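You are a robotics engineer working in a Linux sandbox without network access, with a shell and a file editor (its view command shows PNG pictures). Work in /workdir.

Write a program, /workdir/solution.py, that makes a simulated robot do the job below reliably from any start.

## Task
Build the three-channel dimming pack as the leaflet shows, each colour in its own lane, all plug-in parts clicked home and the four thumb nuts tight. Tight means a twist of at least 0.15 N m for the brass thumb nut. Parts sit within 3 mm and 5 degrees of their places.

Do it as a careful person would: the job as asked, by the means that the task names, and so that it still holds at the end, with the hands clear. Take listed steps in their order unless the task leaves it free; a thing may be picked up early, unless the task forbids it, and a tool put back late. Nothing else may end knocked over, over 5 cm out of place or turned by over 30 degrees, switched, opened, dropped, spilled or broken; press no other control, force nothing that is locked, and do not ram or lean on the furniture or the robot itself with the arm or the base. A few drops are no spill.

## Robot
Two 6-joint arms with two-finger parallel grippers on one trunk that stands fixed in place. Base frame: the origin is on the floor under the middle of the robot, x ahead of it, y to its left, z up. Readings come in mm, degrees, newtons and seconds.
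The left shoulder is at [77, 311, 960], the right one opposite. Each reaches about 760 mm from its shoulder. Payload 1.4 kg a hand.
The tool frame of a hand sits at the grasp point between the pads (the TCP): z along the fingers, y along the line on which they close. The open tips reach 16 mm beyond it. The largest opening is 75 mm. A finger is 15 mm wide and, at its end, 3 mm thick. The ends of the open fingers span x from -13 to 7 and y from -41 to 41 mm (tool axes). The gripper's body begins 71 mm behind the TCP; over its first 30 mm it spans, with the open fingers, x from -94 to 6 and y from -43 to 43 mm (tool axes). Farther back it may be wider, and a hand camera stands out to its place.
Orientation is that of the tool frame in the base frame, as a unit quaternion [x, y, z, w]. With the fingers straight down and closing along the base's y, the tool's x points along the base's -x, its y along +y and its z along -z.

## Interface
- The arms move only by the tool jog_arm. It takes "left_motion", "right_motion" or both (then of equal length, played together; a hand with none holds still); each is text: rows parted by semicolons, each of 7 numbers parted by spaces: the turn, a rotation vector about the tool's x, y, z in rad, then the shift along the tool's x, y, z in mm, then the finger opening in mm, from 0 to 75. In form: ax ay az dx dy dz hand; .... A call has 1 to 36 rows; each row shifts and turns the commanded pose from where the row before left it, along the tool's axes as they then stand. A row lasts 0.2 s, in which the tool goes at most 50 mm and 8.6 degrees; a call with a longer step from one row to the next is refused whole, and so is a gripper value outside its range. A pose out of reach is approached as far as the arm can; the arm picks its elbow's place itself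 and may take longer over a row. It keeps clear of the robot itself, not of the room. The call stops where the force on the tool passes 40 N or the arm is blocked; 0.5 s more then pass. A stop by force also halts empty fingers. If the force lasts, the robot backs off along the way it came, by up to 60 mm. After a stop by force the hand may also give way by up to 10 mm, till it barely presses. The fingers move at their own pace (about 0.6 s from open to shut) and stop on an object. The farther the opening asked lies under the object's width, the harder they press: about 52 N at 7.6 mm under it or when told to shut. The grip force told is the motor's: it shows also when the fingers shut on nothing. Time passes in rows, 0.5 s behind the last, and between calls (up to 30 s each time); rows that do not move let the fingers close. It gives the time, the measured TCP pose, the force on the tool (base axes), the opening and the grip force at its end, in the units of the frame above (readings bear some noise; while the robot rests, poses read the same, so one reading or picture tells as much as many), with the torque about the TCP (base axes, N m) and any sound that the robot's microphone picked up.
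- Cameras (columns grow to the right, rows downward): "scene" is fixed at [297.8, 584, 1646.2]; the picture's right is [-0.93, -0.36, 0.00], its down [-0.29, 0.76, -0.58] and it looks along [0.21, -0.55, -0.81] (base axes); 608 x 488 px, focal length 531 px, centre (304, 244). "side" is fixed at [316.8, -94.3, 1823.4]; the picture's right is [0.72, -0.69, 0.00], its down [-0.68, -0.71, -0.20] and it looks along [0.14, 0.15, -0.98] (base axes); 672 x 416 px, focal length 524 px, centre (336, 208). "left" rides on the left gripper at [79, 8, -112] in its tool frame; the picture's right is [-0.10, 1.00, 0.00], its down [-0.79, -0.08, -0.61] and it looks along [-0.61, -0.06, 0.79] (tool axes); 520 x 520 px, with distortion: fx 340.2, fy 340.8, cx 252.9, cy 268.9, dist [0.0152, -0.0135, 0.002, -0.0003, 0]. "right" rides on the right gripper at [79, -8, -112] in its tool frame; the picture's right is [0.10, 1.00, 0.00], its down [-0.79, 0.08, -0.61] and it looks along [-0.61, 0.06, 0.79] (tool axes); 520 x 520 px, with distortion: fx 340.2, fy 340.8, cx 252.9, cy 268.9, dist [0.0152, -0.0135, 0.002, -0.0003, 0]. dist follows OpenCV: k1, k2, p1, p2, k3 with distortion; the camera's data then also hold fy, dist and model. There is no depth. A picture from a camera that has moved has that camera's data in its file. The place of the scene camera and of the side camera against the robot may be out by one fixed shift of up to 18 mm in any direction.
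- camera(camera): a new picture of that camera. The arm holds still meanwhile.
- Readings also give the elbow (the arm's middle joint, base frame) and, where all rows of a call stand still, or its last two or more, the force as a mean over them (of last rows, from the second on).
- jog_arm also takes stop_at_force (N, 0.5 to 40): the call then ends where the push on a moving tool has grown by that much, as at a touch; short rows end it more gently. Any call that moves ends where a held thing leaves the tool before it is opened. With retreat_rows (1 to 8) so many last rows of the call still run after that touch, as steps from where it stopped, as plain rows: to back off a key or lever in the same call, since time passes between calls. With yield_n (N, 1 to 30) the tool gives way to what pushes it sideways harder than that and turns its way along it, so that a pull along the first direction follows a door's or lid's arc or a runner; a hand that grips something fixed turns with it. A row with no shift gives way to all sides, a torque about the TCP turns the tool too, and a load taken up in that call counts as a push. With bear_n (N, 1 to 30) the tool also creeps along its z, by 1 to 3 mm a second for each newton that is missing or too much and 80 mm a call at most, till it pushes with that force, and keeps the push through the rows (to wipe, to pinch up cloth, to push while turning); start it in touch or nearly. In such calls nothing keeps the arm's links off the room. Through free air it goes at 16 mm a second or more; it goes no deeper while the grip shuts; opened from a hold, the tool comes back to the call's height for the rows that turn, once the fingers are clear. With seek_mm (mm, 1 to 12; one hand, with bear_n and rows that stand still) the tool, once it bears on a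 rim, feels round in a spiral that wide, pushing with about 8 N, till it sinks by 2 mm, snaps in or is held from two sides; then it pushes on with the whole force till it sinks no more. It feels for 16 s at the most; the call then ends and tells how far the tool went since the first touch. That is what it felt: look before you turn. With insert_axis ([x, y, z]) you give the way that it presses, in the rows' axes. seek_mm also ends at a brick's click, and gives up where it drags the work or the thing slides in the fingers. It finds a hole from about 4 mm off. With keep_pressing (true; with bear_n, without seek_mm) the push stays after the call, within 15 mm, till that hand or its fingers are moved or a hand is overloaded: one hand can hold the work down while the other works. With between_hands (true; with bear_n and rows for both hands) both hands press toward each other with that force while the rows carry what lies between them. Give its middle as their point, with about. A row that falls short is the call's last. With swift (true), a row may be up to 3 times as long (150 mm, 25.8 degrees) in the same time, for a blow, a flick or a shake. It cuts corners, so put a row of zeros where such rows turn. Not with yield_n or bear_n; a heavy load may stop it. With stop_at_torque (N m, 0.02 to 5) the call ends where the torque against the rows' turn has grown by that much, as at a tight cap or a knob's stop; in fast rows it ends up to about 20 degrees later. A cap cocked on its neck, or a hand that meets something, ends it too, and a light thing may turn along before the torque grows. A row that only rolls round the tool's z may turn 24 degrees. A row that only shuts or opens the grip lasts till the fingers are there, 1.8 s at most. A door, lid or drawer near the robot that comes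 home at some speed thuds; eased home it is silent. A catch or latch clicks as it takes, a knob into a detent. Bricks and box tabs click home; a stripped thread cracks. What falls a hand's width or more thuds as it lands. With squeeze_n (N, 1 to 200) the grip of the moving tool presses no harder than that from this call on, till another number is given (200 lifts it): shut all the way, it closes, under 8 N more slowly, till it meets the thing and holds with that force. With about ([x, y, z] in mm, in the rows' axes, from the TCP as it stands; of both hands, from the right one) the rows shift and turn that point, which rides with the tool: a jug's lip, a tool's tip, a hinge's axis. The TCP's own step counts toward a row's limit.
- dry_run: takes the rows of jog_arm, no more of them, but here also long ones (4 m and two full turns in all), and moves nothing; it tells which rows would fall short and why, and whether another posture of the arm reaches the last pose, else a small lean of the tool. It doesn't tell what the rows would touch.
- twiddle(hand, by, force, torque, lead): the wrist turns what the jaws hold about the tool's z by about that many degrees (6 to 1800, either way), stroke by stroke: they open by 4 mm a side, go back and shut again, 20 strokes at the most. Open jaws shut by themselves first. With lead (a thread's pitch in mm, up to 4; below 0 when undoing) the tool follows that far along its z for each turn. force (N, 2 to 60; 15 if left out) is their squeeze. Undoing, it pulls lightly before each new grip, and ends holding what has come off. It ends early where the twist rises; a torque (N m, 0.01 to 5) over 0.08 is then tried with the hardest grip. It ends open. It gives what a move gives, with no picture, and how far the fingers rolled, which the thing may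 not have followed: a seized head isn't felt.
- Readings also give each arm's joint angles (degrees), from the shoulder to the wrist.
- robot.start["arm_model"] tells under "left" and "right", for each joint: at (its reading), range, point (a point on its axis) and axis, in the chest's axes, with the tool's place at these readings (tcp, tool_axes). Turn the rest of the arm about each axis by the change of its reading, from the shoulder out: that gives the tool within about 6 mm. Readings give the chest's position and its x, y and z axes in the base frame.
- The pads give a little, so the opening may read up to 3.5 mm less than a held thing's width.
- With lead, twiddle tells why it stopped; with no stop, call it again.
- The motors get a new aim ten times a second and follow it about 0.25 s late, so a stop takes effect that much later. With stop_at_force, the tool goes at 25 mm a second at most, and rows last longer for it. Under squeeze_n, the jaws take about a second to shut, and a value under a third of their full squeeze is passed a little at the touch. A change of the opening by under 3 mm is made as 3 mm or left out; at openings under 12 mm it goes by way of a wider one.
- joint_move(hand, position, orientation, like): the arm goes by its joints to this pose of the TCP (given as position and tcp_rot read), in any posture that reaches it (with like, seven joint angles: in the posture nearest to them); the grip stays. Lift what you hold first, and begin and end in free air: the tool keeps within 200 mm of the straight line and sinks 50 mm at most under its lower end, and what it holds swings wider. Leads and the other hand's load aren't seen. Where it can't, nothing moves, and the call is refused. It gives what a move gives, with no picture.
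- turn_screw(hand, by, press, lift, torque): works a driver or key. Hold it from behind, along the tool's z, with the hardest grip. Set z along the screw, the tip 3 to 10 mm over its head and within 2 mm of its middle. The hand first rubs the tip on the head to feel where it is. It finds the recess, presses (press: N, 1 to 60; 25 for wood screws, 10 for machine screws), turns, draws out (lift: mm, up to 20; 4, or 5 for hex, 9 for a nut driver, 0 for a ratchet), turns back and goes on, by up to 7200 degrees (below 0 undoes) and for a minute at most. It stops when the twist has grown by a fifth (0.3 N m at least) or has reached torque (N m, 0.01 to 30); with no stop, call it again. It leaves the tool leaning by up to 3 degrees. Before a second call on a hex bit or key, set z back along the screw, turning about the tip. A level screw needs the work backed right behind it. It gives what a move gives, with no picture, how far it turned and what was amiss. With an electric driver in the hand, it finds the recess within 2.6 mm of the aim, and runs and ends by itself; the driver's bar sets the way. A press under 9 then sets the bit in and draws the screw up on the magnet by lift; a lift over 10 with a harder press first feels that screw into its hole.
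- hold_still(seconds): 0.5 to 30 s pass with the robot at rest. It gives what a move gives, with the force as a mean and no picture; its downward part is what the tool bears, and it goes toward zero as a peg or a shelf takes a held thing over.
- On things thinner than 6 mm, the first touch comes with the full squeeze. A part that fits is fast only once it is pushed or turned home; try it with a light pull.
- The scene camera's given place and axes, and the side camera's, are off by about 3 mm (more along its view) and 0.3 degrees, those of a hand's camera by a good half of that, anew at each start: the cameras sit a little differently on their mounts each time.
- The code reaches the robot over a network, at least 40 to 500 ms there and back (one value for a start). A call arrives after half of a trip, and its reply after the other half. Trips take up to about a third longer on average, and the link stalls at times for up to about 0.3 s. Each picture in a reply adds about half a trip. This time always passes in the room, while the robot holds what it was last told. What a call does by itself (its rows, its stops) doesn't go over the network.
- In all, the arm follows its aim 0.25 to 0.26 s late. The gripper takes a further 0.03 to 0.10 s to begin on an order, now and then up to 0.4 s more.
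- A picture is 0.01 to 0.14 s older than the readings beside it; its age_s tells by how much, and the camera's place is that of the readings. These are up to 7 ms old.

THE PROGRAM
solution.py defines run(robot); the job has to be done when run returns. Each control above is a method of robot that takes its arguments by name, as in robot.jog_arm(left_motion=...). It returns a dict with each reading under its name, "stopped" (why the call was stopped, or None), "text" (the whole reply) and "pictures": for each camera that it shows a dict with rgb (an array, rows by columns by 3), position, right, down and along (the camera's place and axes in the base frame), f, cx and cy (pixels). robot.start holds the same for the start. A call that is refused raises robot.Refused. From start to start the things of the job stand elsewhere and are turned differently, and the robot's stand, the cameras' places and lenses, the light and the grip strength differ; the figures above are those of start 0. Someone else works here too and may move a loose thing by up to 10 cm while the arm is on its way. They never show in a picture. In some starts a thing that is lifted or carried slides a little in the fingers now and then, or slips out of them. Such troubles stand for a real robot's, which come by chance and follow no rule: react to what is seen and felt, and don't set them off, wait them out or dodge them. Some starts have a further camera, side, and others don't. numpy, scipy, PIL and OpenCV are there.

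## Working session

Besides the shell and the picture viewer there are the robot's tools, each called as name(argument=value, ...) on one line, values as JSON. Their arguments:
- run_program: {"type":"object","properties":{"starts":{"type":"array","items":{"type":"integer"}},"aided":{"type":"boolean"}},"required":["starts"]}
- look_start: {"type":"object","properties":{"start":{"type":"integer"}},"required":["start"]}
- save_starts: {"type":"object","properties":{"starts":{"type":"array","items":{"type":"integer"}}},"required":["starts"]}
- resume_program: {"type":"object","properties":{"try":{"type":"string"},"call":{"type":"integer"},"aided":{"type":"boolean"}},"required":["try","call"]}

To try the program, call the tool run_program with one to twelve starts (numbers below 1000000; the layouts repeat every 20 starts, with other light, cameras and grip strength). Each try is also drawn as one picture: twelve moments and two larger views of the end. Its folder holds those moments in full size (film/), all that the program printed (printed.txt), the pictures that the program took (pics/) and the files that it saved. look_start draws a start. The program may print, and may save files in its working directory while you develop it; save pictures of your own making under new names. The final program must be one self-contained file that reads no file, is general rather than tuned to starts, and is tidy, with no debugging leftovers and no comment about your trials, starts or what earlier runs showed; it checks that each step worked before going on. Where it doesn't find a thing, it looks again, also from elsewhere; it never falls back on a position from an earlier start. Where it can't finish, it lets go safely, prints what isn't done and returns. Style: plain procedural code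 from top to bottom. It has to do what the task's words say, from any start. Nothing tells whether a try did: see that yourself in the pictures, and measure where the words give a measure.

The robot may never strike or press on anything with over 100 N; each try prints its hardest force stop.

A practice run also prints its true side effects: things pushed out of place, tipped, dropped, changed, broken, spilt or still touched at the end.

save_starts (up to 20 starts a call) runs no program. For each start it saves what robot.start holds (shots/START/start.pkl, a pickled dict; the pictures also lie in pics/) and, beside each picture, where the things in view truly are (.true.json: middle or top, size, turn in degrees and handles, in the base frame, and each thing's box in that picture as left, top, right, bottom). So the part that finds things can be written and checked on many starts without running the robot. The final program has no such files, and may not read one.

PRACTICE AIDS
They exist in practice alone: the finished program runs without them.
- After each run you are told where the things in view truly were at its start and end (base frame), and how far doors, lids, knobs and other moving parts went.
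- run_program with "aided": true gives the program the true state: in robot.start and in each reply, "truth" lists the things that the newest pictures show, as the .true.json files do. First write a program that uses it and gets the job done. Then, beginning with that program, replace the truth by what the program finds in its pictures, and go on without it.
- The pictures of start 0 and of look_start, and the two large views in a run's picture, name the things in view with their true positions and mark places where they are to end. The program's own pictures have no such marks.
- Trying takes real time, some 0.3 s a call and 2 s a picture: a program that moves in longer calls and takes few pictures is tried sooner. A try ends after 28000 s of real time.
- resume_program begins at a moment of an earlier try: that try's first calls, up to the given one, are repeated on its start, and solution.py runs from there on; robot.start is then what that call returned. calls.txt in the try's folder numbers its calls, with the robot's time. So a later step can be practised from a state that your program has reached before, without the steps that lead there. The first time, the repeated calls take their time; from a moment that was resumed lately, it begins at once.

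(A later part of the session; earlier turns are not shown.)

```bash
cd /workdir && cat src/10_head.py src/20_arm.py src/30_motion.py src/40_shapes.py src/45_models.py
```

```text
"""Builds the three-channel dimming pack.

The hand cameras do the measuring. Sightings of the fixed case calibrate each arm, shape models fitted to the
pictures give the pose of every part, and a small search finds grasps (with regrasps on the mat where a part lies
the wrong way). Lengths are in mm and angles in radians; poses are 4 x 4 matrices in the base frame.
"""
import itertools
import math

import cv2
import numpy as np
from scipy.optimize import least_squares
from scipy.spatial import ConvexHull
from scipy.spatial.transform import Rotation

DEG = math.pi / 180
UP = np.array([0., 0., 1.])
DOWN = np.diag([-1., 1., -1.])
HANDS = ('left', 'right')

state = {}


class Trouble(Exception):
    """A step did not go as planned."""


# ---------------------------------------------------------------------------------------------------- geometry

def about(axis, angle):
    """Rotation about a coordinate axis (0, 1 or 2); the angle may be an array."""
    i, j = (axis + 1) % 3, (axis + 2) % 3
    turn = np.zeros(np.shape(angle) + (3, 3))
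    turn[..., axis, axis] = 1
    turn[..., i, i] = turn[..., j, j] = np.cos(angle)
    turn[..., j, i] = np.sin(angle)
    turn[..., i, j] = -np.sin(angle)
    return turn


def rotation(vector):
    return Rotation.from_rotvec(np.array(vector, float)).as_matrix()


def rotation_vector(turn):
    return Rotation.from_matrix(turn).as_rotvec()


def frame(position=(0, 0, 0), turn=np.eye(3)):
    position = np.asarray(position, float)
    pose = np.zeros(np.broadcast_shapes(position.shape[:-1], turn.shape[:-2]) + (4, 4))
    pose[..., :3, :3], pose[..., :3, 3], pose[..., 3, 3] = turn, position, 1
    return pose


def inverse(pose):
    back = np.swapaxes(pose[..., :3, :3], -1, -2)
    return frame(-(back @ pose[..., :3, 3:])[..., 0], back)


def carry(pose, points):
    """Points given in a frame, seen from outside it."""
    return np.asarray(points, float) @ np.swapaxes(pose[..., :3, :3], -1, -2) + pose[..., None, :3, 3]


def nudged(pose, step):
    """The pose shifted by step[:3] and turned about its own origin by step[3:], both in outer axes."""
    step = np.asarray(step, float)
    return frame(pose[..., :3, 3] + step[..., :3], rotation(step[..., 3:]) @ pose[..., :3, :3])


def step_between(start, end):
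    """The step for which nudged(start, step) is end."""
    turn = rotation_vector(end[..., :3, :3] @ np.swapaxes(start[..., :3, :3], -1, -2))
    return np.concatenate([end[..., :3, 3] - start[..., :3, 3], turn], -1)


def raised(pose, height):
    return frame(pose[..., :3, 3] + np.multiply.outer(height, UP), pose[..., :3, :3])


def apart(first, second):
    """The distance between the origins of two poses."""
    return np.linalg.norm(first[..., :3, 3] - second[..., :3, 3], axis=-1)


def unit(vector):
    return vector / np.maximum(np.linalg.norm(vector, axis=-1, keepdims=True), 1e-9)


def spread(shift, turn):
    """Covariance of a step, from its deviations in mm and degrees."""
    return np.diag(np.r_[np.ones(3) * shift, np.ones(3) * turn * DEG] ** 2)


def tool_turn(yaw, tilt):
    """Fingers down, then leaned forward (camera low) by tilt and turned about the vertical by yaw."""
    return about(2, yaw) @ about(1, -tilt) @ DOWN


# ---------------------------------------------------------------------------------------------------- arm model

SHOULDER = {'left': np.array([60., 300., 960.]), 'right': np.array([60., -300., 960.])}
SHOULDER_OFFSET, UPPER_ARM, FOREARM, WRIST_LINK = 20., 264., np.array([245., 0., 60.]), 74.
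WRIST_TO_TCP = np.array([44., 0., 166.3])
JOINT_LOW = np.array([-139, -82, -61, -173, -83, -111.8]) * DEG
JOINT_HIGH = np.array([139, 112, 80, -6.6, 83, 111.8]) * DEG
STIFFNESS = np.array([80., 80., 80., 10., 10., 10.]) * 1000
FRICTION = np.array([.28, .45, .3, .3, .3, .35]) * DEG
BACKLASH = .13 * DEG
LINK_WEIGHTS = np.array([12., 9., 4.5, 4., 7.])
BAR_CORNER = np.array([170., 440., 866.])
HAND_BALLS = np.array([[0, 24, 8, 8], [0, -24, 8, 8], [-44, 0, -83, 66], [81, 0, -119, 16], [-44, 0, -166, 67]], float)


def arm_chain(hand, joints):
    """Tool pose, a point on each joint axis, and the axes. At zero the upper arm stands and the fingers hang."""
    swing = about(2, joints[..., 0])
    upper, fore, wrist = (swing @ about(1, joints[..., 1:k].sum(-1)) for k in (2, 3, 4))
    bent = wrist @ about(0, joints[..., 4])
    turn = bent @ about(2, joints[..., 5]) @ DOWN
    shoulder = SHOULDER[hand] + SHOULDER_OFFSET * swing[..., 0]
    elbow = shoulder + UPPER_ARM * upper[..., 2]
    knuckle = elbow + fore @ FOREARM
    centre = knuckle - WRIST_LINK * wrist[..., 2]
    points = np.stack([SHOULDER[hand] + 0 * shoulder, shoulder, elbow, knuckle, centre, centre], -2)
    axes = np.stack([swing[..., 2], swing[..., 1], swing[..., 1], swing[..., 1], wrist[..., 0], bent[..., 2]], -2)
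    return frame(centre + turn @ WRIST_TO_TCP, turn), points, axes


def arm_pose(hand, joints):
    return arm_chain(hand, joints)[0]


def arm_joints(hand, pose, least_bend=1.):
    """Joints for a tool pose. A pose beyond reach is drawn in towards the shoulder, at its own height."""
    centre = pose[..., :3, 3] - pose[..., :3, :3] @ WRIST_TO_TCP - SHOULDER[hand]
    swing = np.arctan2(centre[..., 1], centre[..., 0])
    rest = about(2, -swing) @ pose[..., :3, :3] @ DOWN
    pitch = np.arctan2(rest[..., 0, 2], rest[..., 2, 2])
    out = np.hypot(centre[..., 0], centre[..., 1]) - SHOULDER_OFFSET + WRIST_LINK * np.sin(pitch)
    up = centre[..., 2] + WRIST_LINK * np.cos(pitch)
    length, crook = np.linalg.norm(FOREARM), math.atan2(FOREARM[0], FOREARM[2])
    cosine = (out ** 2 + up ** 2 - UPPER_ARM ** 2 - length ** 2) / (2 * UPPER_ARM * length)
    bend = np.arccos(np.clip(cosine, -1, math.cos(least_bend * DEG)))
    along, across = UPPER_ARM + length * np.cos(bend), length * np.sin(bend)
    lean = np.arccos(np.clip(up / np.hypot(along, across), -1, 1)) - np.arctan2(across, along)
    bank, roll = -np.arcsin(np.clip(rest[..., 1, 2], -1, 1)), np.arctan2(rest[..., 1, 0], rest[..., 1, 1])
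    return np.stack([swing, lean, bend - crook, pitch - lean - bend + crook, bank, roll], -1)


def arm_jacobian(hand, joints, point=None):
    """Step of a point on the tool (the TCP by default) for each radian of each joint."""
    pose, points, axes = arm_chain(hand, joints)
    point = pose[:3, 3] if point is None else point
    return np.vstack([np.cross(axes, point - points).T, axes.T])


def gravity_torques(hand, joints):
    pose, points, axes = arm_chain(hand, joints)
    gripper = carry(pose, [[-44, 0, -90]])
    masses = np.concatenate([(points[..., 1:4, :] + points[..., 2:5, :]) / 2, points[..., 5:, :], gripper], -2)
    borne = (np.arange(5) >= np.arange(6)[:, None] - 1) * LINK_WEIGHTS
    levers = borne @ masses - borne.sum(1)[:, None] * points
    return (np.cross(levers, -UP) * axes).sum(-1) / 1000


def joint_errors(hand, joints, terms=None):
    """How far the joints truly lie from their readings: an offset and a sag under gravity."""
    terms = state[hand]['terms'] if terms is None else terms
    return terms[:6] + terms[6:12] * gravity_torques(hand, joints)


def camera_mount(hand, terms=None):
    terms = state[hand]['terms'] if terms is None else terms
    return nudged(state[hand]['mount'], terms[12:18])


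def true_pose(hand, joints, terms=None):
    terms = state[hand]['terms'] if terms is None else terms
    return frame(terms[18:]) @ arm_pose(hand, joints + joint_errors(hand, joints, terms))


def readings_for(hand, pose):
    """The joint readings at which the tool truly has this pose."""
    joints = arm_joints(hand, frame(-state[hand]['terms'][18:]) @ pose, 18.)
    return np.clip(joints - joint_errors(hand, joints - joint_errors(hand, joints)), JOINT_LOW, JOINT_HIGH)


def body_room(hand, joints):
    """How far the hand stays from the bar that carries the arms, from its own shoulder and from its upper arm."""
    pose, points, _ = arm_chain(hand, joints)
    balls, shoulder = carry(pose, HAND_BALLS[:, :3]), points[..., 1:2, :]
    upper = points[..., 2:3, :] - shoulder
    beyond = np.stack([balls[..., 0], np.abs(balls[..., 1]), balls[..., 2]], -1) - BAR_CORNER
    bar = np.linalg.norm(np.maximum(beyond, 0), axis=-1) + np.minimum(beyond.max(-1), 0)
    base = np.linalg.norm(balls - SHOULDER[hand] + 40 * UP, axis=-1) - 92
    share = np.clip(((balls - shoulder) * upper).sum(-1, keepdims=True) / UPPER_ARM ** 2, 0, 1)
    arm = np.linalg.norm(balls - shoulder - share * upper, axis=-1) - 50
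    return (np.minimum(np.minimum(bar, base), arm) - HAND_BALLS[:, 3]).min(-1)


def joint_slack(hand, pose):
    """The least room, in degrees, that any joint has left at a pose; negative where it can't be reached.

    Room to the robot's own body counts as well. Each setback allows a closer pass; the arm keeps clear by itself.
    """
    true = arm_joints(hand, frame(-state[hand]['terms'][18:]) @ pose)
    read = true - joint_errors(hand, true)
    slack = np.minimum(np.minimum(read - JOINT_LOW, JOINT_HIGH - read).min(-1), true[..., 2] - JOINT_LOW[2] - 3 * DEG)
    return np.minimum(slack / DEG, body_room(hand, read) / 3 + min(state['setbacks'], 4))


# ---------------------------------------------------------------------------------------------------- moving

def reading(hand, name):
    return state['reply'][f'{hand}_{name}']


def read_pose(hand):
    return frame(reading(hand, 'position'), Rotation.from_quat(reading(hand, 'tcp_rot')).as_matrix())


def read_joints(hand):
    """The joints as read, but for the first: it bears no weight, so its link trails the motor by the backlash."""
    return np.r_[state[hand]['swing'], arm_joints(hand, read_pose(hand))[1:]]


def take_reply(reply):
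    state['reply'] = reply
    state['sounds'] += reply['text'].partition('heard:')[2]
    for hand in HANDS:
        motor = arm_joints(hand, read_pose(hand))[0]
        state[hand]['swing'] = np.clip(state[hand].get('swing', motor), motor - BACKLASH, motor + BACKLASH)


def tool_pose(hand):
    return true_pose(hand, read_joints(hand))


def play(hand, aims, gaps=None, **options):
    """Commands one joint aim a row. Tells whether the rows ran through."""
    arm = state[hand]
    gaps = [arm['gap']] * len(aims) if gaps is None else gaps
    poses = arm_pose(hand, np.vstack([arm['aim'], np.clip(aims, JOINT_LOW, JOINT_HIGH)]))
    steps = inverse(poses[:-1]) @ poses[1:]
    rows = [' '.join(f'{value:.5f}' for value in (*rotation_vector(step[:3, :3]), *step[:3, 3], gap))
            for step, gap in zip(steps, gaps)]
    for first in range(0, len(rows), 36):
        take_reply(state['robot'].jog_arm(**{hand + '_motion': '; '.join(rows[first:first + 36])}, **options))
        if state['reply']['stopped']:
            arm.update(aim=np.clip(read_joints(hand), JOINT_LOW, JOINT_HIGH), gap=gaps[first], anchored=False)
            return False
        arm['anchored'] &= 'out of reach' not in state['reply']['text']
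    arm.update(aim=arm_joints(hand, poses[-1]), gap=gaps[-1])
    return True


def paced(hand, corners, pace=1.):
    """Rows through joint aims, eased in and out, at a share of the top speed."""
    corners = np.clip(corners, JOINT_LOW, JOINT_HIGH)
    fine = np.vstack([np.linspace(a, b, 12, endpoint=False) for a, b in zip(corners, corners[1:])] + [corners[-1]])
    poses = arm_pose(hand, fine)
    steps = step_between(poses[:-1], poses[1:])
    effort = np.maximum(np.linalg.norm(steps[:, :3], axis=1) / 46, np.linalg.norm(steps[:, 3:], axis=1) / (8 * DEG))
    clock = np.r_[0, np.cumsum(effort / pace + 1e-9)]
    speeds = np.ones(math.ceil(clock[-1] + 1))
    speeds[[0, -1]] = .5
    marks = np.cumsum(speeds) / speeds.sum() * clock[-1]
    return np.column_stack([np.interp(marks, clock, column) for column in fine.T])


def straight(hand, start, end):
    """Joint readings along a straight line of the tool."""
    step = step_between(start, end)
    count = math.ceil(max(np.linalg.norm(step[:3]) / 12, np.linalg.norm(step[3:]) / (4 * DEG), 1))
    return readings_for(hand, nudged(start, np.linspace(0, 1, count + 1)[1:, None] * step))


def follow(hand, corners, pace=1., gap=None, learn=.4):
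    """Takes the arm through joint readings, aiming past them by its friction and by the droop that it has learned."""
    arm = state[hand]
    corners = np.vstack([read_joints(hand), corners])
    drag, aims = arm['aim'] - corners[0] - arm['droop'], [arm['aim']]
    for before, after in zip(corners, corners[1:]):
        share = np.minimum(np.abs(after - before) / (.15 * DEG), 1)
        drag = (1 - share) * np.clip(drag, -FRICTION, FRICTION) + share * FRICTION * np.sign(after - before)
        aims.append(after + arm['droop'] + drag)
    rows = paced(hand, aims, pace)
    if not play(hand, rows, None if gap is None else [gap] * len(rows)):
        raise Trouble(f'the {hand} arm was stopped: {state["reply"]["stopped"]}')
    miss = corners[-1] - read_joints(hand)
    if np.abs(miss).max() > 8 * DEG:
        arm.update(aim=np.clip(read_joints(hand), JOINT_LOW, JOINT_HIGH), anchored=False)
        raise Trouble(f'the {hand} arm fell short of its goal')
    arm['droop'] = np.clip(arm['droop'] + learn * np.clip(miss, -DEG, DEG), -2 * DEG, 2 * DEG)


def anchor(hand):
    """Makes the commanded pose known, in free air."""
    #D log('    anchor',hand,state[hand]['droop']/DEG)
    joints = np.clip(read_joints(hand), JOINT_LOW + DEG, JOINT_HIGH - DEG)
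    pose = arm_pose(hand, joints)
    side = 1 if hand == 'left' else -1
    like = np.insert(joints / DEG * [-side, 1, 1, 1, side, side] + [0, 0, 90, 90, 90, 0], 2, 0)
    take_reply(state['robot'].joint_move(hand=hand, position=pose[:3, 3].tolist(), like=like.tolist(),
                                         orientation=Rotation.from_matrix(pose[:3, :3]).as_quat().tolist()))
    state[hand].update(aim=joints, droop=np.zeros(6), anchored=True)


def set_gap(hand, gap, **options):
    """Moves the fingers and gives the opening that they reach."""
    play(hand, [state[hand]['aim']], [float(np.clip(gap, 0, 75))], **options)
    return reading(hand, 'finger_gap')


# ---------------------------------------------------------------------------------------------------- shapes

def rectangle(length, width, z, x=0., y=0.):
    """Corners of a level rectangle that is length long in x and width wide in y."""
    return np.array([[x + i * length / 2, y + j * width / 2, z] for i, j in ((1, 1), (-1, 1), (-1, -1), (1, -1))])


def circle(radius, z, x=0., y=0., count=20):
    angles = np.arange(count) * 2 * math.pi / count
    return np.column_stack([x + radius * np.cos(angles), y + radius * np.sin(angles), np.full(count, float(z))])


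def block(length, width, bottom, top, x=0., y=0.):
    return np.vstack([rectangle(length, width, bottom, x, y), rectangle(length, width, top, x, y)])


def drum(radius, bottom, top, x=0., y=0., count=20):
    return np.vstack([circle(radius, bottom, x, y, count), circle(radius, top, x, y, count)])


def dome(radius, bottom, height):
    angles = np.arange(0, 90, 20) * DEG
    return np.vstack([circle(radius * math.cos(angle), bottom + height * math.sin(angle)) for angle in angles])


def loop(points):
    return np.vstack([points, points[:1]])


def make_shape(solids, lines=(), screens=(), spacing=3.):
    """A model from convex solids (whose edges show), drawn lines, and convex screens (which only hide things)."""
    planes, first, edges = [], [], []
    for index, points in enumerate([*solids, *screens]):
        hull = ConvexHull(points)
        first.append(len(planes))
        planes.extend(np.unique(hull.equations.round(4), axis=0))
        for face, others in enumerate(hull.neighbors if index < len(solids) else []):
            for other in others[others > face]:
                normals = hull.equations[[face, other], :3]
                ends = points[np.intersect1d(hull.simplices[face], hull.simplices[other])]
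                if normals[0] @ normals[1] < .9995:
                    edges.append((*ends, normals if normals[0] @ normals[1] > .75 else np.zeros((2, 3))))
    edges += [(a, b, np.zeros((2, 3))) for line in lines for a, b in zip(line, line[1:])]
    samples = []
    for a, b, normals in edges:
        count = max(1, round(np.linalg.norm(b - a) / spacing))
        samples += [(a + (b - a) * (k + .5) / count, unit(b - a), normals) for k in range(count)]
    at, along, sides = (np.array(column) for column in zip(*samples))
    return dict(solids=[*solids, *screens], corners=np.vstack([*solids, *screens]), planes=np.array(planes),
                first=first, at=at, along=along, sides=sides)


def blocks_sight(shape, pose, eye, points, swell):
    """Which of the points the shape, swollen by so many mm, hides from the eye."""
    eye, points = (eye - pose[:3, 3]) @ pose[:3, :3], (points - pose[:3, 3]) @ pose[:3, :3]
    normals = shape['planes'][:, :3]
    rates = (points - eye) @ normals.T + 1e-9
    shares = (swell - shape['planes'][:, 3] - normals @ eye) / rates
    enter = np.maximum.reduceat(np.where(rates < 0, shares, 0), shape['first'], 1)
    leave = np.minimum.reduceat(np.where(rates > 0, shares, 1), shape['first'], 1)
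    return (np.maximum(enter, 0) < np.minimum(leave, 1)).any(1)


# ---------------------------------------------------------------------------------------------------- the kit

LANES = (62., 0., -62.)
STUDS = [(x, y) for x in (53., -53.) for y in (103., -103.)]
SOCKETS = {'outlet': (37., 28., 34.), 'fuse': (1., 12., 24.), 'dimmer': (-35., 30., 36.)}
BOARD_Z, RIM, STUD_TOP, POST, CASE_FOOT, MAT_DROP, TABLE_DROP = 761., 26.3, 36.3, 6.8, 5., 9.5, 20.5


def case_shape():
    """The open case. Its origin is the middle of the board; x points away from the dimmers' side."""
    lines, screens = [], []
    for side in (-1, 1):
        screens += [block(2.7, 232, -CASE_FOOT, RIM, x=side * 64.65), block(132, 2.7, -CASE_FOOT, RIM, y=side * 114.65)]
        for inset, z in ((.1, RIM), (2.75, RIM), (4.3, 0), (.1, -CASE_FOOT)):
            lines += [np.array([[side * (66 - inset), y, z] for y in (-108, 108)]),
                      np.array([[x, side * (116 - inset), z] for x in (-58, 58)])]
    for (x, length, width), y in itertools.product(SOCKETS.values(), LANES):
        lines += [loop(rectangle(length + 2 * out, width + 2 * out, z, x, y))
                  for out, z in ((.25, 0), (.25, 4.7), (1.75, 6.8), (3.4, 6.8), (3.4, 0))]
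        for side in (-1, 1):
            screens += [np.vstack([block(3.1, width + 6.8, 0, 4.7, x + side * (length / 2 + 1.85), y),
                                   rectangle(1.6, width + 6.8, 6.8, x + side * (length / 2 + 2.6), y)]),
                        np.vstack([block(length + 6.8, 3.1, 0, 4.7, x, y + side * (width / 2 + 1.85)),
                                   rectangle(length + 6.8, 1.6, 6.8, x, y + side * (width / 2 + 2.6))])]
    screens += [drum(radius, 0, top, x, y, 6) for x, y in STUDS for radius, top in ((5.5, RIM), (3.3, STUD_TOP))]
    return make_shape([], lines, screens, 5.)


FINGER = np.array([[14.5, -5, 2.6], [12, -8, 2.8], [4, -15, 3.7], [-3, -23, 4.9], [-10, -32, 6.2], [-18, -43, 9],
                   [-29, -62, 13.6], [-38, -96, 17.3], [-71, -96, 25]])
FINGER_EDGE = 6.5


def finger_slices(gap):
    """Both fingers as convex slices; FINGER holds a height, how far the blade reaches back there, and its thickness."""
    return [np.array([[x, side * (gap / 2 + y), z] for z, back, thick in pair for x in (FINGER_EDGE, back)
                      for y in (0, thick)]) for side in (-1, 1) for pair in zip(FINGER, FINGER[1:])]


def gripper_shape(gap):
    if ('gripper', gap) not in state:
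        state['gripper', gap] = make_shape([block(104, 104, -130, -69, x=-44)], screens=finger_slices(gap), spacing=99)
    return state['gripper', gap]


def fingertips_shape():
    """The outlines of the wide open fingers' ends."""
    lines = []
    for side in (-1, 1):
        back = np.array([[x, side * 37.5, z] for z, x, _ in FINGER[:3]])
        front = np.array([[FINGER_EDGE, side * (37.5 + thick), z] for z, _, thick in FINGER[:6]])
        across = np.array([0, side * FINGER[0, 2], 0])
        lines += [back, front, np.array([back[0], back[0] + across]), np.array([front[0] - across, front[0]])]
    return make_shape([], lines, finger_slices(75.), 1.)


def plate_shape():
    """The face plate. Its origin is the middle of its top."""
    solids, lines = [block(132, 232, -3, 0)], [loop(circle(3.7, 0, x, y, 12)) for x, y in STUDS]
    for y in LANES:
        lines += [loop(circle(radius, 0, -35, y, count)) for radius, count in ((20.2, 32), (16.65, 32), (4.3, 12))]
        lines += [loop(rectangle(30, 36, 0, 37, y))]
        solids += [np.vstack([drum(5, 0, POST - .8, 1, y), circle(4.2, POST, 1, y)])]
    return make_shape(solids, lines, [block(52, 6.2, 0, 28, 7, y) for y in (-31, 31)], 4.)


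def kind(colours, size, solids, lines=(), marks=(), body=1, round_body=False):
    """A kind of part, centred on its body. Marks are spots that stand out on its top or bottom face."""
    return dict(colours=colours, size=np.array(size, float), shape=make_shape(solids, lines, spacing=2.),
                body=np.vstack(solids[:body]), marks=np.array(marks, float).reshape(-1, 3), round=round_body)


LANE_COLOURS = ('red', 'green', 'blue')
COLOURS = (*LANE_COLOURS, 'yellow', 'white')
CASE, PLATE, FINGERTIPS, PLATE_SEAT = case_shape(), plate_shape(), fingertips_shape(), frame([0, 0, RIM + 3])
KINDS = {
    'outlet': kind(['white'], (28, 34, 32), [block(27.8, 33.8, -16, 16)],
                   [loop(rectangle(8.9, 2.3, 16, 0, y)) for y in (-6.3, 6.3)], [(0, -6.3, 16), (0, 6.3, 16)]),
    'fuse': kind(['yellow'], (12, 24, 22), [block(11.6, 23.7, -10.85, 10.85)],
                 [loop(rectangle(4.2, 2.4, 11.1, 0, y)) for y in (-7, 7)], [(0, -7, 11.2), (0, 7, 11.2)]),
    'dimmer': kind(LANE_COLOURS, (30, 36, 24), [block(29.5, 35.5, -11.8, 11.8), drum(3, 11.8, 33.5)],
                   marks=[(0, 0, 14)]),
    'nut': kind(['yellow'], (24, 24, 9), [drum(11.9, -4.5, 4.5, count=28), drum(7.1, -8.5, -4.5)],
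                [loop(circle(3.6, z, count=12)) for z in (-8.5, 4.5)], [(0, 0, 4.5), (0, 0, -8.5)], 2, True),
    'lens': kind(LANE_COLOURS, (17, 17, 8), [np.vstack([circle(8.3, -4), dome(8.3, 4, 5.6)])], round_body=True),
    'knob': kind(LANE_COLOURS, (26, 26, 18), [np.vstack([circle(13.85, -9, count=28), circle(12.8, 9.2, count=28)])],
                 marks=[(0, 0, -9)], round_body=True),
}
```

```bash
cd /workdir && cat src/50_vision.py src/55_room.py src/60_calib.py
```

```text
# ---------------------------------------------------------------------------------------------------- pictures

VIEW_SHIFT = 1.6


def picture_pose(picture):
    turn = Rotation.from_matrix(np.column_stack([picture['right'], picture['down'], picture['along']])).as_matrix()
    return frame(picture['position'], turn)


def make_view(picture, hand=None):
    smooth = cv2.GaussianBlur(picture['rgb'].astype(np.float32), (0, 0), .7)
    view = dict(image=smooth.round().astype(np.uint8),
                slopes=[cv2.Scharr(smooth, -1, *way).round().astype(np.int16) for way in ((1, 0), (0, 1))],
                hand=hand, camera=picture_pose(picture),
                focal=np.array([picture['f'], picture.get('fy', picture['f'])]),
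                centre=np.array([picture['cx'], picture['cy']]), lens=np.array(picture.get('dist', [0.] * 5), float))
    if hand:
        view.update(joints=read_joints(hand), gap=reading(hand, 'finger_gap'))
        place_view(view)
    return view


def place_view(view):
    """Sets a hand camera's view where the present calibration puts it."""
    view['tool'] = true_pose(view['hand'], view['joints'])
    view['camera'] = view['tool'] @ camera_mount(view['hand'])


def look(camera):
    reply = state['robot'].camera(camera=camera)
    state['sounds'] += reply['text'].partition('heard:')[2]
    return make_view(reply['pictures'][camera], camera if camera in HANDS else None)


def project(view, points):
    local = (points - view['camera'][:3, 3]) @ view['camera'][:3, :3]
    flat = local[..., :2] / np.maximum(local[..., 2:], 1)
    k1, k2, p1, p2, _ = view['lens']
    square = np.minimum((flat ** 2).sum(-1, keepdims=True), 2)
    bent = flat * (1 + k1 * square + k2 * square ** 2 + 2 * flat @ [[p2], [p1]]) + square * [p2, p1]
    return bent * view['focal'] + view['centre']


def rays(view, pixels):
    lens = np.array([[view['focal'][0], 0, view['centre'][0]], [0, view['focal'][1], view['centre'][1]], [0, 0, 1]])
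    flat = cv2.undistortPoints(np.array(pixels, float).reshape(-1, 1, 2), lens, view['lens']).reshape(-1, 2)
    return unit(np.column_stack([flat, np.ones(len(flat))]) @ view['camera'][:3, :3].T)


def on_level(view, pixels, z):
    ways = rays(view, pixels)
    return view['camera'][:3, 3] + ways * (z - view['camera'][2, 3]) / np.minimum(ways[:, 2:], -.02)


def sample(image, pixels):
    """Picture values at an array of pixel positions."""
    flat = np.asarray(pixels, np.float32).reshape(-1, pixels.shape[-2], 2)
    values = cv2.remap(image, flat, None, cv2.INTER_CUBIC, borderMode=cv2.BORDER_REPLICATE)
    return values.astype(np.float32).reshape(pixels.shape[:-1] + image.shape[2:])


def in_sight(view, points, blockers=(), swell=1.):
    """Which points lie in the picture, behind neither the hand nor one of the (shape, pose) blockers."""
    pixels = project(view, points)
    seen = ((pixels > 3) & (pixels < np.array(view['image'].shape[1::-1]) - 4)).all(-1)
    if view['hand']:
        blockers = [*blockers, (gripper_shape(round(view['gap'])), view['tool'])]
    for shape, pose in blockers:
        seen[seen] = ~blocks_sight(shape, pose, view['camera'][:3, 3], points[seen], swell)
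    return seen


def edge_evidence(view, shape, pose, blockers, reach):
    """For each visible edge sample: how a step of the pose moves it, and the picture's edges near it."""
    eye, axes = view['camera'][:3, 3], view['camera'][:3, :3]
    facing = (shape['sides'] * (carry(inverse(pose), [eye]) - shape['at'])[:, None]).sum(-1)
    index = np.flatnonzero(facing[:, 0] * facing[:, 1] <= 0)
    at, along = carry(pose, shape['at'][index]), shape['along'][index] @ pose[:3, :3].T
    seen = (np.abs((unit(at - eye) * along).sum(1)) < .96) & in_sight(view, at, blockers)
    seen[seen] = ~blocks_sight(shape, pose, eye, at[seen], -.12)
    if seen.sum() < 6:
        return None
    at, along = at[seen], along[seen]
    pixels = project(view, at)
    tangent = unit(project(view, at + along) - pixels)
    normal = tangent[:, ::-1] * [1, -1]
    offsets = np.arange(-reach - .5, reach + .6, .5)
    probes = pixels[:, None] + normal[:, None] * offsets[:, None]
    slopes = np.stack([sample(slope, probes) for slope in view['slopes']], -1) / 32
    across, lengthwise = (np.linalg.norm((slopes * way[:, None, None]).sum(-1), axis=-1) for way in (normal, tangent))
    left, middle, right = across[:, :-2], across[:, 1:-1], across[:, 2:]
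    strength = np.where((middle > left) & (middle >= right), np.maximum(middle - 1.5 * lengthwise[:, 1:-1], 0), 0)
    peaks = offsets[1:-1] + .25 * (left - right) / np.minimum(left - 2 * middle + right, -1e-6)
    best = np.argsort(-strength, 1)[:, :2 + int(reach / 3)]
    strength, peaks = np.take_along_axis(strength, best, 1), np.take_along_axis(np.clip(peaks, -99, 99), best, 1)
    local = (at - eye) @ axes
    pull = np.column_stack([normal, -(normal * local[:, :2]).sum(1) / local[:, 2]]) / local[:, 2:] @ axes.T
    pull *= view['focal'][0]
    return np.hstack([pull, np.cross(at - pose[:3, 3], pull)]), peaks, strength ** 2 / (strength ** 2 + 25)


def fit_edges(views, shape, pose, prior, blockers=(), reaches=(8, 3), tries=1, guess=None):
    """The pose, near the given one, at which the shape's edges fall on the pictures' edges.

    Gives a dict with the pose, the information that the pictures hold on it, the number of samples in sight and the
    share of them that match. Each of several views may be a little shifted; the dict holds these shifts, too.
    """
    start, pose, extra = pose, pose if guess is None else guess, 3 * len(views) * (len(views) > 1)
    firmness = np.diag(np.r_[np.zeros(6), np.full(extra, VIEW_SHIFT ** -2)])
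    firmness[:6, :6] = np.linalg.inv(prior)
    for stage, reach in enumerate(reaches):
        found = [(k, edge_evidence(view, shape, pose, blockers, reach)) for k, view in enumerate(views)]
        found = [(k, *evidence) for k, evidence in found if evidence]
        if not found:
            return dict(pose=start, information=np.zeros((6, 6)), count=0, match=0., shifts=np.zeros((len(views), 3)))
        moves = np.vstack([np.hstack([move, np.kron(np.arange(extra // 3) == k, move[:, :3])])
                           for k, move, *_ in found])
        peaks, weights = (np.vstack([entry[column] for entry in found]) for column in (2, 3))
        home = np.r_[step_between(pose, start), np.zeros(extra)]
        steps = np.zeros((tries if stage == 0 else 1, 6 + extra))
        steps[1:, :6] = np.random.default_rng(0).multivariate_normal(np.zeros(6), prior, len(steps) - 1)
        worth = min(1, 60 * len(found) / len(moves))
        for blur in np.geomspace(reach / (3 if len(steps) > 1 else 2), .6, 9):
            belief = weights * np.exp(-.5 * ((peaks - (steps @ moves.T)[..., None]) / blur) ** 2)
            total = belief.sum(-1) + 1e-9
            trust = total / (total + .15) * worth / max(blur / 2, .4) ** 2
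            information = moves.T @ (trust[..., None] * moves)
            wanted = (trust * (belief * peaks).sum(-1) / total) @ moves + firmness @ home
            steps = np.linalg.solve(information + firmness, wanted[..., None])[..., 0]
        best = np.argmax(worth * np.log(total + .15).sum(1) - .5 * ((steps - home) @ firmness * (steps - home)).sum(1))
        pose = nudged(pose, steps[best, :6])
    return dict(pose=pose, information=information[best, :6, :6], count=len(moves),
                match=float(np.minimum(total[best] / .6, 1).mean()),
                shifts=steps[best, 6:].reshape(-1, 3) if extra else np.zeros((1, 3)))


# ---------------------------------------------------------------------------------------------------- finding a way

MAP_CORNER, MAP_SIZE = np.array([0., -900.]), (1000, 1700)
HEADROOM = 62.
ELSEWHERE = np.array([(0, 0), (0, 0), (20, 12), (-20, 12), (25, -8), (-25, -8), (0, 20)]) * DEG
BAR = make_shape([block(260, 860, 815, 862, 30)], spacing=999)
TABLE = block(700, 1200, -99, -TABLE_DROP, 100)
MAT = block(310, 758, -TABLE_DROP, -MAT_DROP, -45.5, -8)
SURROUNDINGS = [block(900, 200, -99, 900, 0, -690), block(300, 300, -99, 40, 210, 585),
                *(block(100, 480, -99, 60 * k - 20, 145 + 20 * k, -10) for k in range(1, 7))]


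def hand_points(gap):
    """Points on the outside of the gripper, its camera and the wrist, in the tool frame."""
    lengths = np.r_[0, np.cumsum(np.linalg.norm(np.diff(FINGER[:, :2], axis=0), axis=1))]
    back = np.column_stack([np.interp(np.arange(0, lengths[-1] - 15, 6), lengths, column) for column in FINGER.T])
    front = [(z, FINGER_EDGE, np.interp(-z, -FINGER[:, 0], FINGER[:, 2])) for z in np.arange(FINGER[0, 0], -70, -7)]
    fingers = [[x, side * (gap / 2 + y), z] for z, x, thick in [*back, *front] for side in (-1, 1) for y in (0, thick)]
    body = [[x, y, z] for x in (-98, 10) for y in np.linspace(-48, 48, 7) for z in (-68, -100)]
    camera = [[x, y, z] for x, z in ((90, -100), (104, -118), (109, -128), (70, -114), (50, -116), (28, -116))
              for y in (-27, -9, 9, 27)]
    return np.vstack([fingers, body, camera, circle(45, -170, -44, count=6), circle(45, -250, -44, count=6)])


def height_map(things, swell=2):
    """The top of everything over each mm of the floor plan, for (solids, pose) pairs on the station."""
    tops = np.full(MAP_SIZE, 600, np.float32)
    placed = [carry(pose, points) for solids, pose in things for points in solids]
    for points in sorted(placed, key=lambda points: points[:, 2].max()):
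        outline = cv2.convexHull(np.round((points[:, :2] - MAP_CORNER)[:, ::-1] * 8).astype(np.int32))
        cv2.fillConvexPoly(tops, outline, float(points[:, 2].max()), shift=3)
    return cv2.dilate(tops, cv2.getStructuringElement(cv2.MORPH_ELLIPSE, (2 * swell + 1,) * 2))


def clearance(tops, poses, points):
    """How high the points of each pose stay over the map."""
    placed = carry(poses, points)
    cells = np.clip(np.rint(placed[..., :2] - MAP_CORNER).astype(int), 0, np.array(MAP_SIZE) - 1)
    return (placed[..., 2] - tops[cells[..., 0], cells[..., 1]]).min(-1)


def fixtures():
    """Table, mat, wall, cloth, leaflet, the rack that the plate comes on, the robot's bar, and the case."""
    if 'case' not in state:
        return [([TABLE], frame([500, 0, BOARD_Z]))]
    return [([TABLE, MAT, *SURROUNDINGS, *state['rack']], state['station']), (BAR['solids'], np.eye(4)),
            ([block(132, 232, -9, 0), *CASE['solids']], state['case'])]


def obstacles(without=()):
    return fixtures() + [(part['shape']['solids'], part['pose']) for part in state['parts']
                         if not any(part is other for other in without)]


def moving_points(hand):
    """The gripper with what it holds."""
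    points, held = hand_points(state[hand]['gap']), state[hand].get('held')
    return np.vstack([points, carry(held['grip'], held['shape']['corners'])]) if held else points


def overhead(pose, points):
    """The pose, lifted where needed so that the points pass over everything on the mat."""
    return raised(pose, max(0., BOARD_Z + HEADROOM - carry(pose, points)[:, 2].min()))


def travel(hand, goal, gap=None):
    """Takes the tool straight up, across and straight down to the goal."""
    if not state[hand]['anchored']:
        rise(hand)
    start, points = tool_pose(hand), moving_points(hand)
    tops = height_map(obstacles(), 8)
    for extra in (0, 25, 50, 90, 140):
        lift, drop = raised(overhead(start, points), extra), raised(overhead(goal, points), extra)
        across = np.linspace(readings_for(hand, lift), readings_for(hand, drop), 24)
        if min(clearance(tops, true_pose(hand, across[2:-2]), points).min(), body_room(hand, across[2:-2]).min()) > 8:
            break
    follow(hand, np.vstack([straight(hand, start, lift), across, straight(hand, drop, goal)]), gap=gap)


def rise(hand):
    """Lifts the tool clear of the work, and makes its commanded pose known if a stop has lost it."""
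    start = tool_pose(hand)
    follow(hand, straight(hand, start, overhead(raised(start, 10.), moving_points(hand))), .5)
    if not state[hand]['anchored']:
        anchor(hand)


def nudge(hand, step):
    """Shifts the commanded pose by a small step, if the joints have room, taking up the first one's backlash."""
    arm = state[hand]
    aim = arm_joints(hand, nudged(arm_pose(hand, arm['aim']), step))
    if (aim < JOINT_LOW).any() or (aim > JOINT_HIGH).any():
        return
    swing = aim[0] - arm['aim'][0]
    slack = arm['swing'] - arm_joints(hand, read_pose(hand))[0] + BACKLASH * np.sign(swing)
    aim[0] += slack * min(1, abs(swing) / (.04 * DEG)) ** 2
    if not play(hand, paced(hand, [arm['aim'], aim], .5)):
        raise Trouble(f'the {hand} arm was stopped: {state["reply"]["stopped"]}')


def settle(hand, goal, within):
    """Creeps up on a goal close by, without leaning on whatever may be in the way. It keeps on while too low."""
    spent = np.zeros(3)
    for count in range(8):
        error = step_between(tool_pose(hand), goal)
        askew = count < 4 and np.linalg.norm(error[3:]) > .6 * DEG
        shift = np.clip(spent + .9 * error[:3], -4, (4, 4, 14)) - spent
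        if np.linalg.norm(shift) < .9 * within and not askew or count >= 4 and error[2] < 2:
            break
        nudge(hand, np.r_[shift, .8 * askew * error[3:]])
        spent += shift


def park(hand):
    side = 1 if hand == 'left' else -1
    pose = frame(SHOULDER[hand] + [205, side * 115, 25], tool_turn(side * 20 * DEG, 0))
    if apart(tool_pose(hand), pose) > 40:
        travel(hand, pose)


def take_turn(hand):
    """Clears the other arm away so that this one can work, from a commanded pose that is made known anew."""
    park(HANDS[1 - HANDS.index(hand)])
    state[hand]['anchored'] = False


def bearing(hand, point):
    return math.atan2(point[1] - SHOULDER[hand][1], point[0] - SHOULDER[hand][0])


def viewpoint(hand, target, heading, slant, distance):
    """The reachable tool pose nearest to the wish that shows the target in the picture's free upper half."""
    turns, slants, ranges = (grid.ravel() for grid in np.meshgrid(
        np.arange(-180, 180, 10) * DEG, np.arange(-10, 71, 5) * DEG, distance * np.array([1, 1.15, 1.35, 1.6])))
    mount = camera_mount(hand)
    ray = mount[:3, :3] @ unit(np.array([0, -.4235, 1]))
    poses = frame(target, tool_turn(heading + turns, slants - math.atan2(-ray[0], ray[2])))
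    poses = poses @ frame(-mount[:3, 3] - ranges[:, None] * ray)
    cost = np.abs(turns) * (.3 + math.sin(abs(slant))) + np.abs(slants - slant) + np.log(ranges / distance)
    order = np.argsort(cost)
    eyes = (poses[order] @ mount)[:, :3, 3]
    order = order[~blocks_sight(BAR, raised(np.eye(4), 30), np.array(target, float), eyes, 15)]
    order = order[joint_slack(hand, poses[order]) > 5][:200]
    order = order[clearance(height_map(obstacles(), 10), poses[order], moving_points(hand)) > 20]
    order = order[carry(poses[order], moving_points(hand))[..., 2].min(-1) > BOARD_Z + 45]
    return poses[order[0]] if len(order) else None


def look_at(hand, target, heading, slant, distance):
    """A view of the target with the fingers wide open, or None if the arm can't get one.

    When setbacks repeat, heading and slant are varied so that the view is a new one.
    """
    turn, lean = ELSEWHERE[state['setbacks'] % len(ELSEWHERE)]
    pose = viewpoint(hand, target, heading + turn, slant + lean, distance)
    if pose is None:
        return None
    travel(hand, pose, 75.)
    return look(hand)


# ---------------------------------------------------------------------------------------------------- calibration

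USUAL_TERMS = np.r_[0, -.65, np.zeros(5), .05, .035, .4, .48, np.zeros(10)] * DEG
TERM_SPREAD = np.r_[np.array([.5, .4, .6, 2.5, 1.5, 3, .005, .015, .02, .08, .08, .005]) * DEG,
                    1.7, 1.2, 1.5, np.full(3, .2 * DEG), 10, 5, 4]
PLAY = np.array([.06, .05, .05, .1, .12, .13]) * DEG
TIPS_SEEM = np.array([.45, 0., 0.])
CALIBRATION_VIEWS = ((0, 15, 340), (0, 20, 270), (-45, 25, 260), (-90, 10, 270), (-30, 50, 300), (0, 62, 360),
                     (30, 50, 240), (90, 10, 270), (45, 25, 260), (0, 0, 230), (0, 35, 200))


def case_pose(numbers):
    return frame([*numbers[:2], BOARD_Z], about(2, numbers[2]))


def sighting_errors(numbers, hand, joints, seen):
    """Steps from the case to where an arm's sightings put it. The numbers are both arms' terms and the case's place."""
    terms = numbers[21 * HANDS.index(hand):][:21]
    return step_between(case_pose(numbers[42:]), true_pose(hand, joints, terms) @ camera_mount(hand, terms) @ seen)


def recalibrate():
    """Fits both arms' errors, their cameras' mounts and the place of the case to all sightings."""
    spreads = np.r_[TERM_SPREAD, TERM_SPREAD, 100, 100, .3]
    start = np.r_[USUAL_TERMS, USUAL_TERMS, state['numbers'][42:]]
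    sightings = {hand: [np.array(column) for column in zip(*state[hand]['sightings'])] for hand in HANDS}

    def misfit(scaled):
        errors, numbers = [scaled], start + scaled * spreads
        for hand in HANDS:
            if sightings[hand]:
                joints, seen, weights = sightings[hand]
                errors.append((weights @ sighting_errors(numbers, hand, joints, seen)[..., None]).ravel())
            if state[hand]['tips']:
                mount = camera_mount(hand, numbers[21 * HANDS.index(hand):])
                errors.append((carry(mount, [np.median(state[hand]['tips'], 0)])[0] - TIPS_SEEM) / [.25, .25, .45])
        return np.concatenate(errors)

    guess = (state['numbers'] - start) / spreads
    best = least_squares(misfit, guess, loss='soft_l1', f_scale=2., max_nfev=10, ftol=1e-4)
    state['numbers'] = start + best.x * spreads
    state['doubt'] = np.linalg.inv(best.jac.T @ best.jac) * np.outer(spreads, spreads)
    state['left']['terms'], state['right']['terms'] = state['numbers'][:21], state['numbers'][21:42]
    state['case'] = state['station'] = case_pose(state['numbers'][42:])


def play_spread(view, point):
    """Covariance of the step by which the joints' play shifts what a view shows at a point."""
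    jacobian = arm_jacobian(view['hand'], view['joints'], point)
    return (jacobian * PLAY ** 2) @ jacobian.T + spread(.25, .04)


def case_spread(view):
    """Covariance of the step by which the case may seem displaced in a view."""
    seen = inverse(view['camera']) @ state['case']
    varied = state['numbers'] + np.eye(45) * 1e-5
    slope = np.array([sighting_errors(numbers, view['hand'], view['joints'], seen) for numbers in varied]) / 1e-5
    return slope.T @ state['doubt'] @ slope + play_spread(view, state['case'][:3, 3])


def note_sighting(view, fit):
    covariance = np.linalg.inv(fit['information'] + np.linalg.inv(spread(30, 10)))
    weights = np.linalg.inv(np.linalg.cholesky(covariance + play_spread(view, fit['pose'][:3, 3])))
    state[view['hand']]['sightings'].append((view['joints'], inverse(view['camera']) @ fit['pose'], weights))
    recalibrate()
    place_view(view)


def sight_fingers(view):
    """Notes where the camera sees its own open fingers, which ties its mount to the TCP."""
    fit = fit_edges([dict(view, hand=None)], FINGERTIPS, view['tool'], spread(2.5, .1), (), (10, 4, 2.5), 24)
    if fit['match'] > .65:
        state[view['hand']]['tips'].append(carry(inverse(view['camera']), [fit['pose'][:3, 3]])[0])


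def guess_case(view):
    """Poses that the case may have, judged by the largest green patches."""
    red, green, blue = np.moveaxis(view['image'] + 4., -1, 0)
    mask = cv2.morphologyEx(np.uint8((green > 1.2 * red) & (green > 1.1 * blue)), cv2.MORPH_CLOSE, np.ones((7, 7)))
    outlines = sorted(cv2.findContours(mask, cv2.RETR_EXTERNAL, cv2.CHAIN_APPROX_NONE)[0], key=cv2.contourArea)
    guesses = []
    for outline in outlines[:-4:-1]:
        points = on_level(view, outline[:, 0], BOARD_Z + RIM / 2)
        corners = cv2.boxPoints(cv2.minAreaRect(points[:, :2].astype(np.float32)))
        short, long = sorted((corners[1] - corners[0], corners[2] - corners[1]), key=np.linalg.norm)
        if 150 < np.linalg.norm(long) < 300 and 60 < np.linalg.norm(short) < 190:
            guesses.append(frame([*corners.mean(0), BOARD_Z], about(2, math.atan(-long[0] / (long[1] + 1e-9)))))
    return guesses


def sight_case(view, anywhere=False):
    """Fits the case in a view and learns from it. Tells whether it was found."""
    if anywhere:
        prior = spread((7, 7, 10), (3, 3, 2))
        fits = [fit_edges([view], CASE, guess, prior, (), (20, 8, 3), 80) for guess in guess_case(view)]
    else:
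        prior = 2 * case_spread(view)
        reach = float(np.clip(3 + 4 * np.sqrt(np.trace(prior[:3, :3])), 6, 30).round())
        fits = [fit_edges([view], CASE, state['case'], prior, (), (reach, 6, 3)[reach < 10:], 12 if reach < 10 else 60)]
    fit = max(fits, key=lambda fit: fit['match'], default=None)
    if fit is None or fit['count'] < 300 or fit['match'] < .55:
        return False
    note_sighting(view, fit)
    return True


def overviews():
    """Views of the table: from the fixed cameras, and then from a hand held over it."""
    for camera in ('scene', 'side'):
        if camera in state['robot'].start['pictures'] and not state['setbacks']:
            yield look(camera)
    for hand, x, y in itertools.product(HANDS, (500, 380, 620), (0, -150, 150)):
        take_turn(hand)
        yield look_at(hand, [x, y, BOARD_Z], 0., 20 * DEG, 380)


def locate_case():
    """Finds a rough place of the case."""
    for hand in HANDS:
        anchor(hand)
        park(hand)
    guess = next((guess for view in overviews() if view for guess in guess_case(view)), None)
    if guess is None:
        raise Trouble('the case was not found')
    state['case'] = state['station'] = guess
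    state['numbers'][42:] = [*guess[:2, 3], rotation_vector(guess[:3, :3])[2]]


def calibrate(hand):
    """Looks at the case from many postures, and notes what the mat's grey looks like to this camera."""
    if state['setbacks'] and not any(state[other]['sightings'] for other in HANDS):
        locate_case()
    take_turn(hand)
    greys = []
    for turn, slant, distance in CALIBRATION_VIEWS:
        middle = state['case'][:3, 3]
        view = look_at(hand, middle, bearing(hand, middle) + turn * DEG, slant * DEG, distance)
        if view:
            sight_fingers(view)
            if not (state[hand]['sightings'] and sight_case(view)):
                sight_case(view, anywhere=True)
            beside = carry(state['case'], [[x, y, -MAT_DROP] for x in (-95, -125, -155) for y in range(-140, 141, 14)])
            greys.extend(1 + sample(view['image'], project(view, beside))[in_sight(view, beside, blockers_of())])
    if len(state[hand]['sightings']) < 5:
        raise Trouble(f'the {hand} camera could not make out the case')
    greens = np.array(greys)[:, 1:2]
    state[hand]['grey'] = np.median(greens) * np.median(greys / greens, 0)


def begin(robot):
    state.clear()
    state.update(robot=robot, reply=robot.start, sounds='', parts=[], rack=[], reserved=[], counted=0, setbacks=0,
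                 numbers=np.r_[USUAL_TERMS, USUAL_TERMS, np.zeros(3)])
    for hand in HANDS:
        mount = inverse(read_pose(hand)) @ picture_pose(robot.start['pictures'][hand])
        state[hand] = dict(terms=USUAL_TERMS, droop=np.zeros(6), gap=75., mount=mount, sightings=[], tips=[],
                           aim=arm_joints(hand, read_pose(hand)), anchored=False)
    take_reply(robot.start)
```

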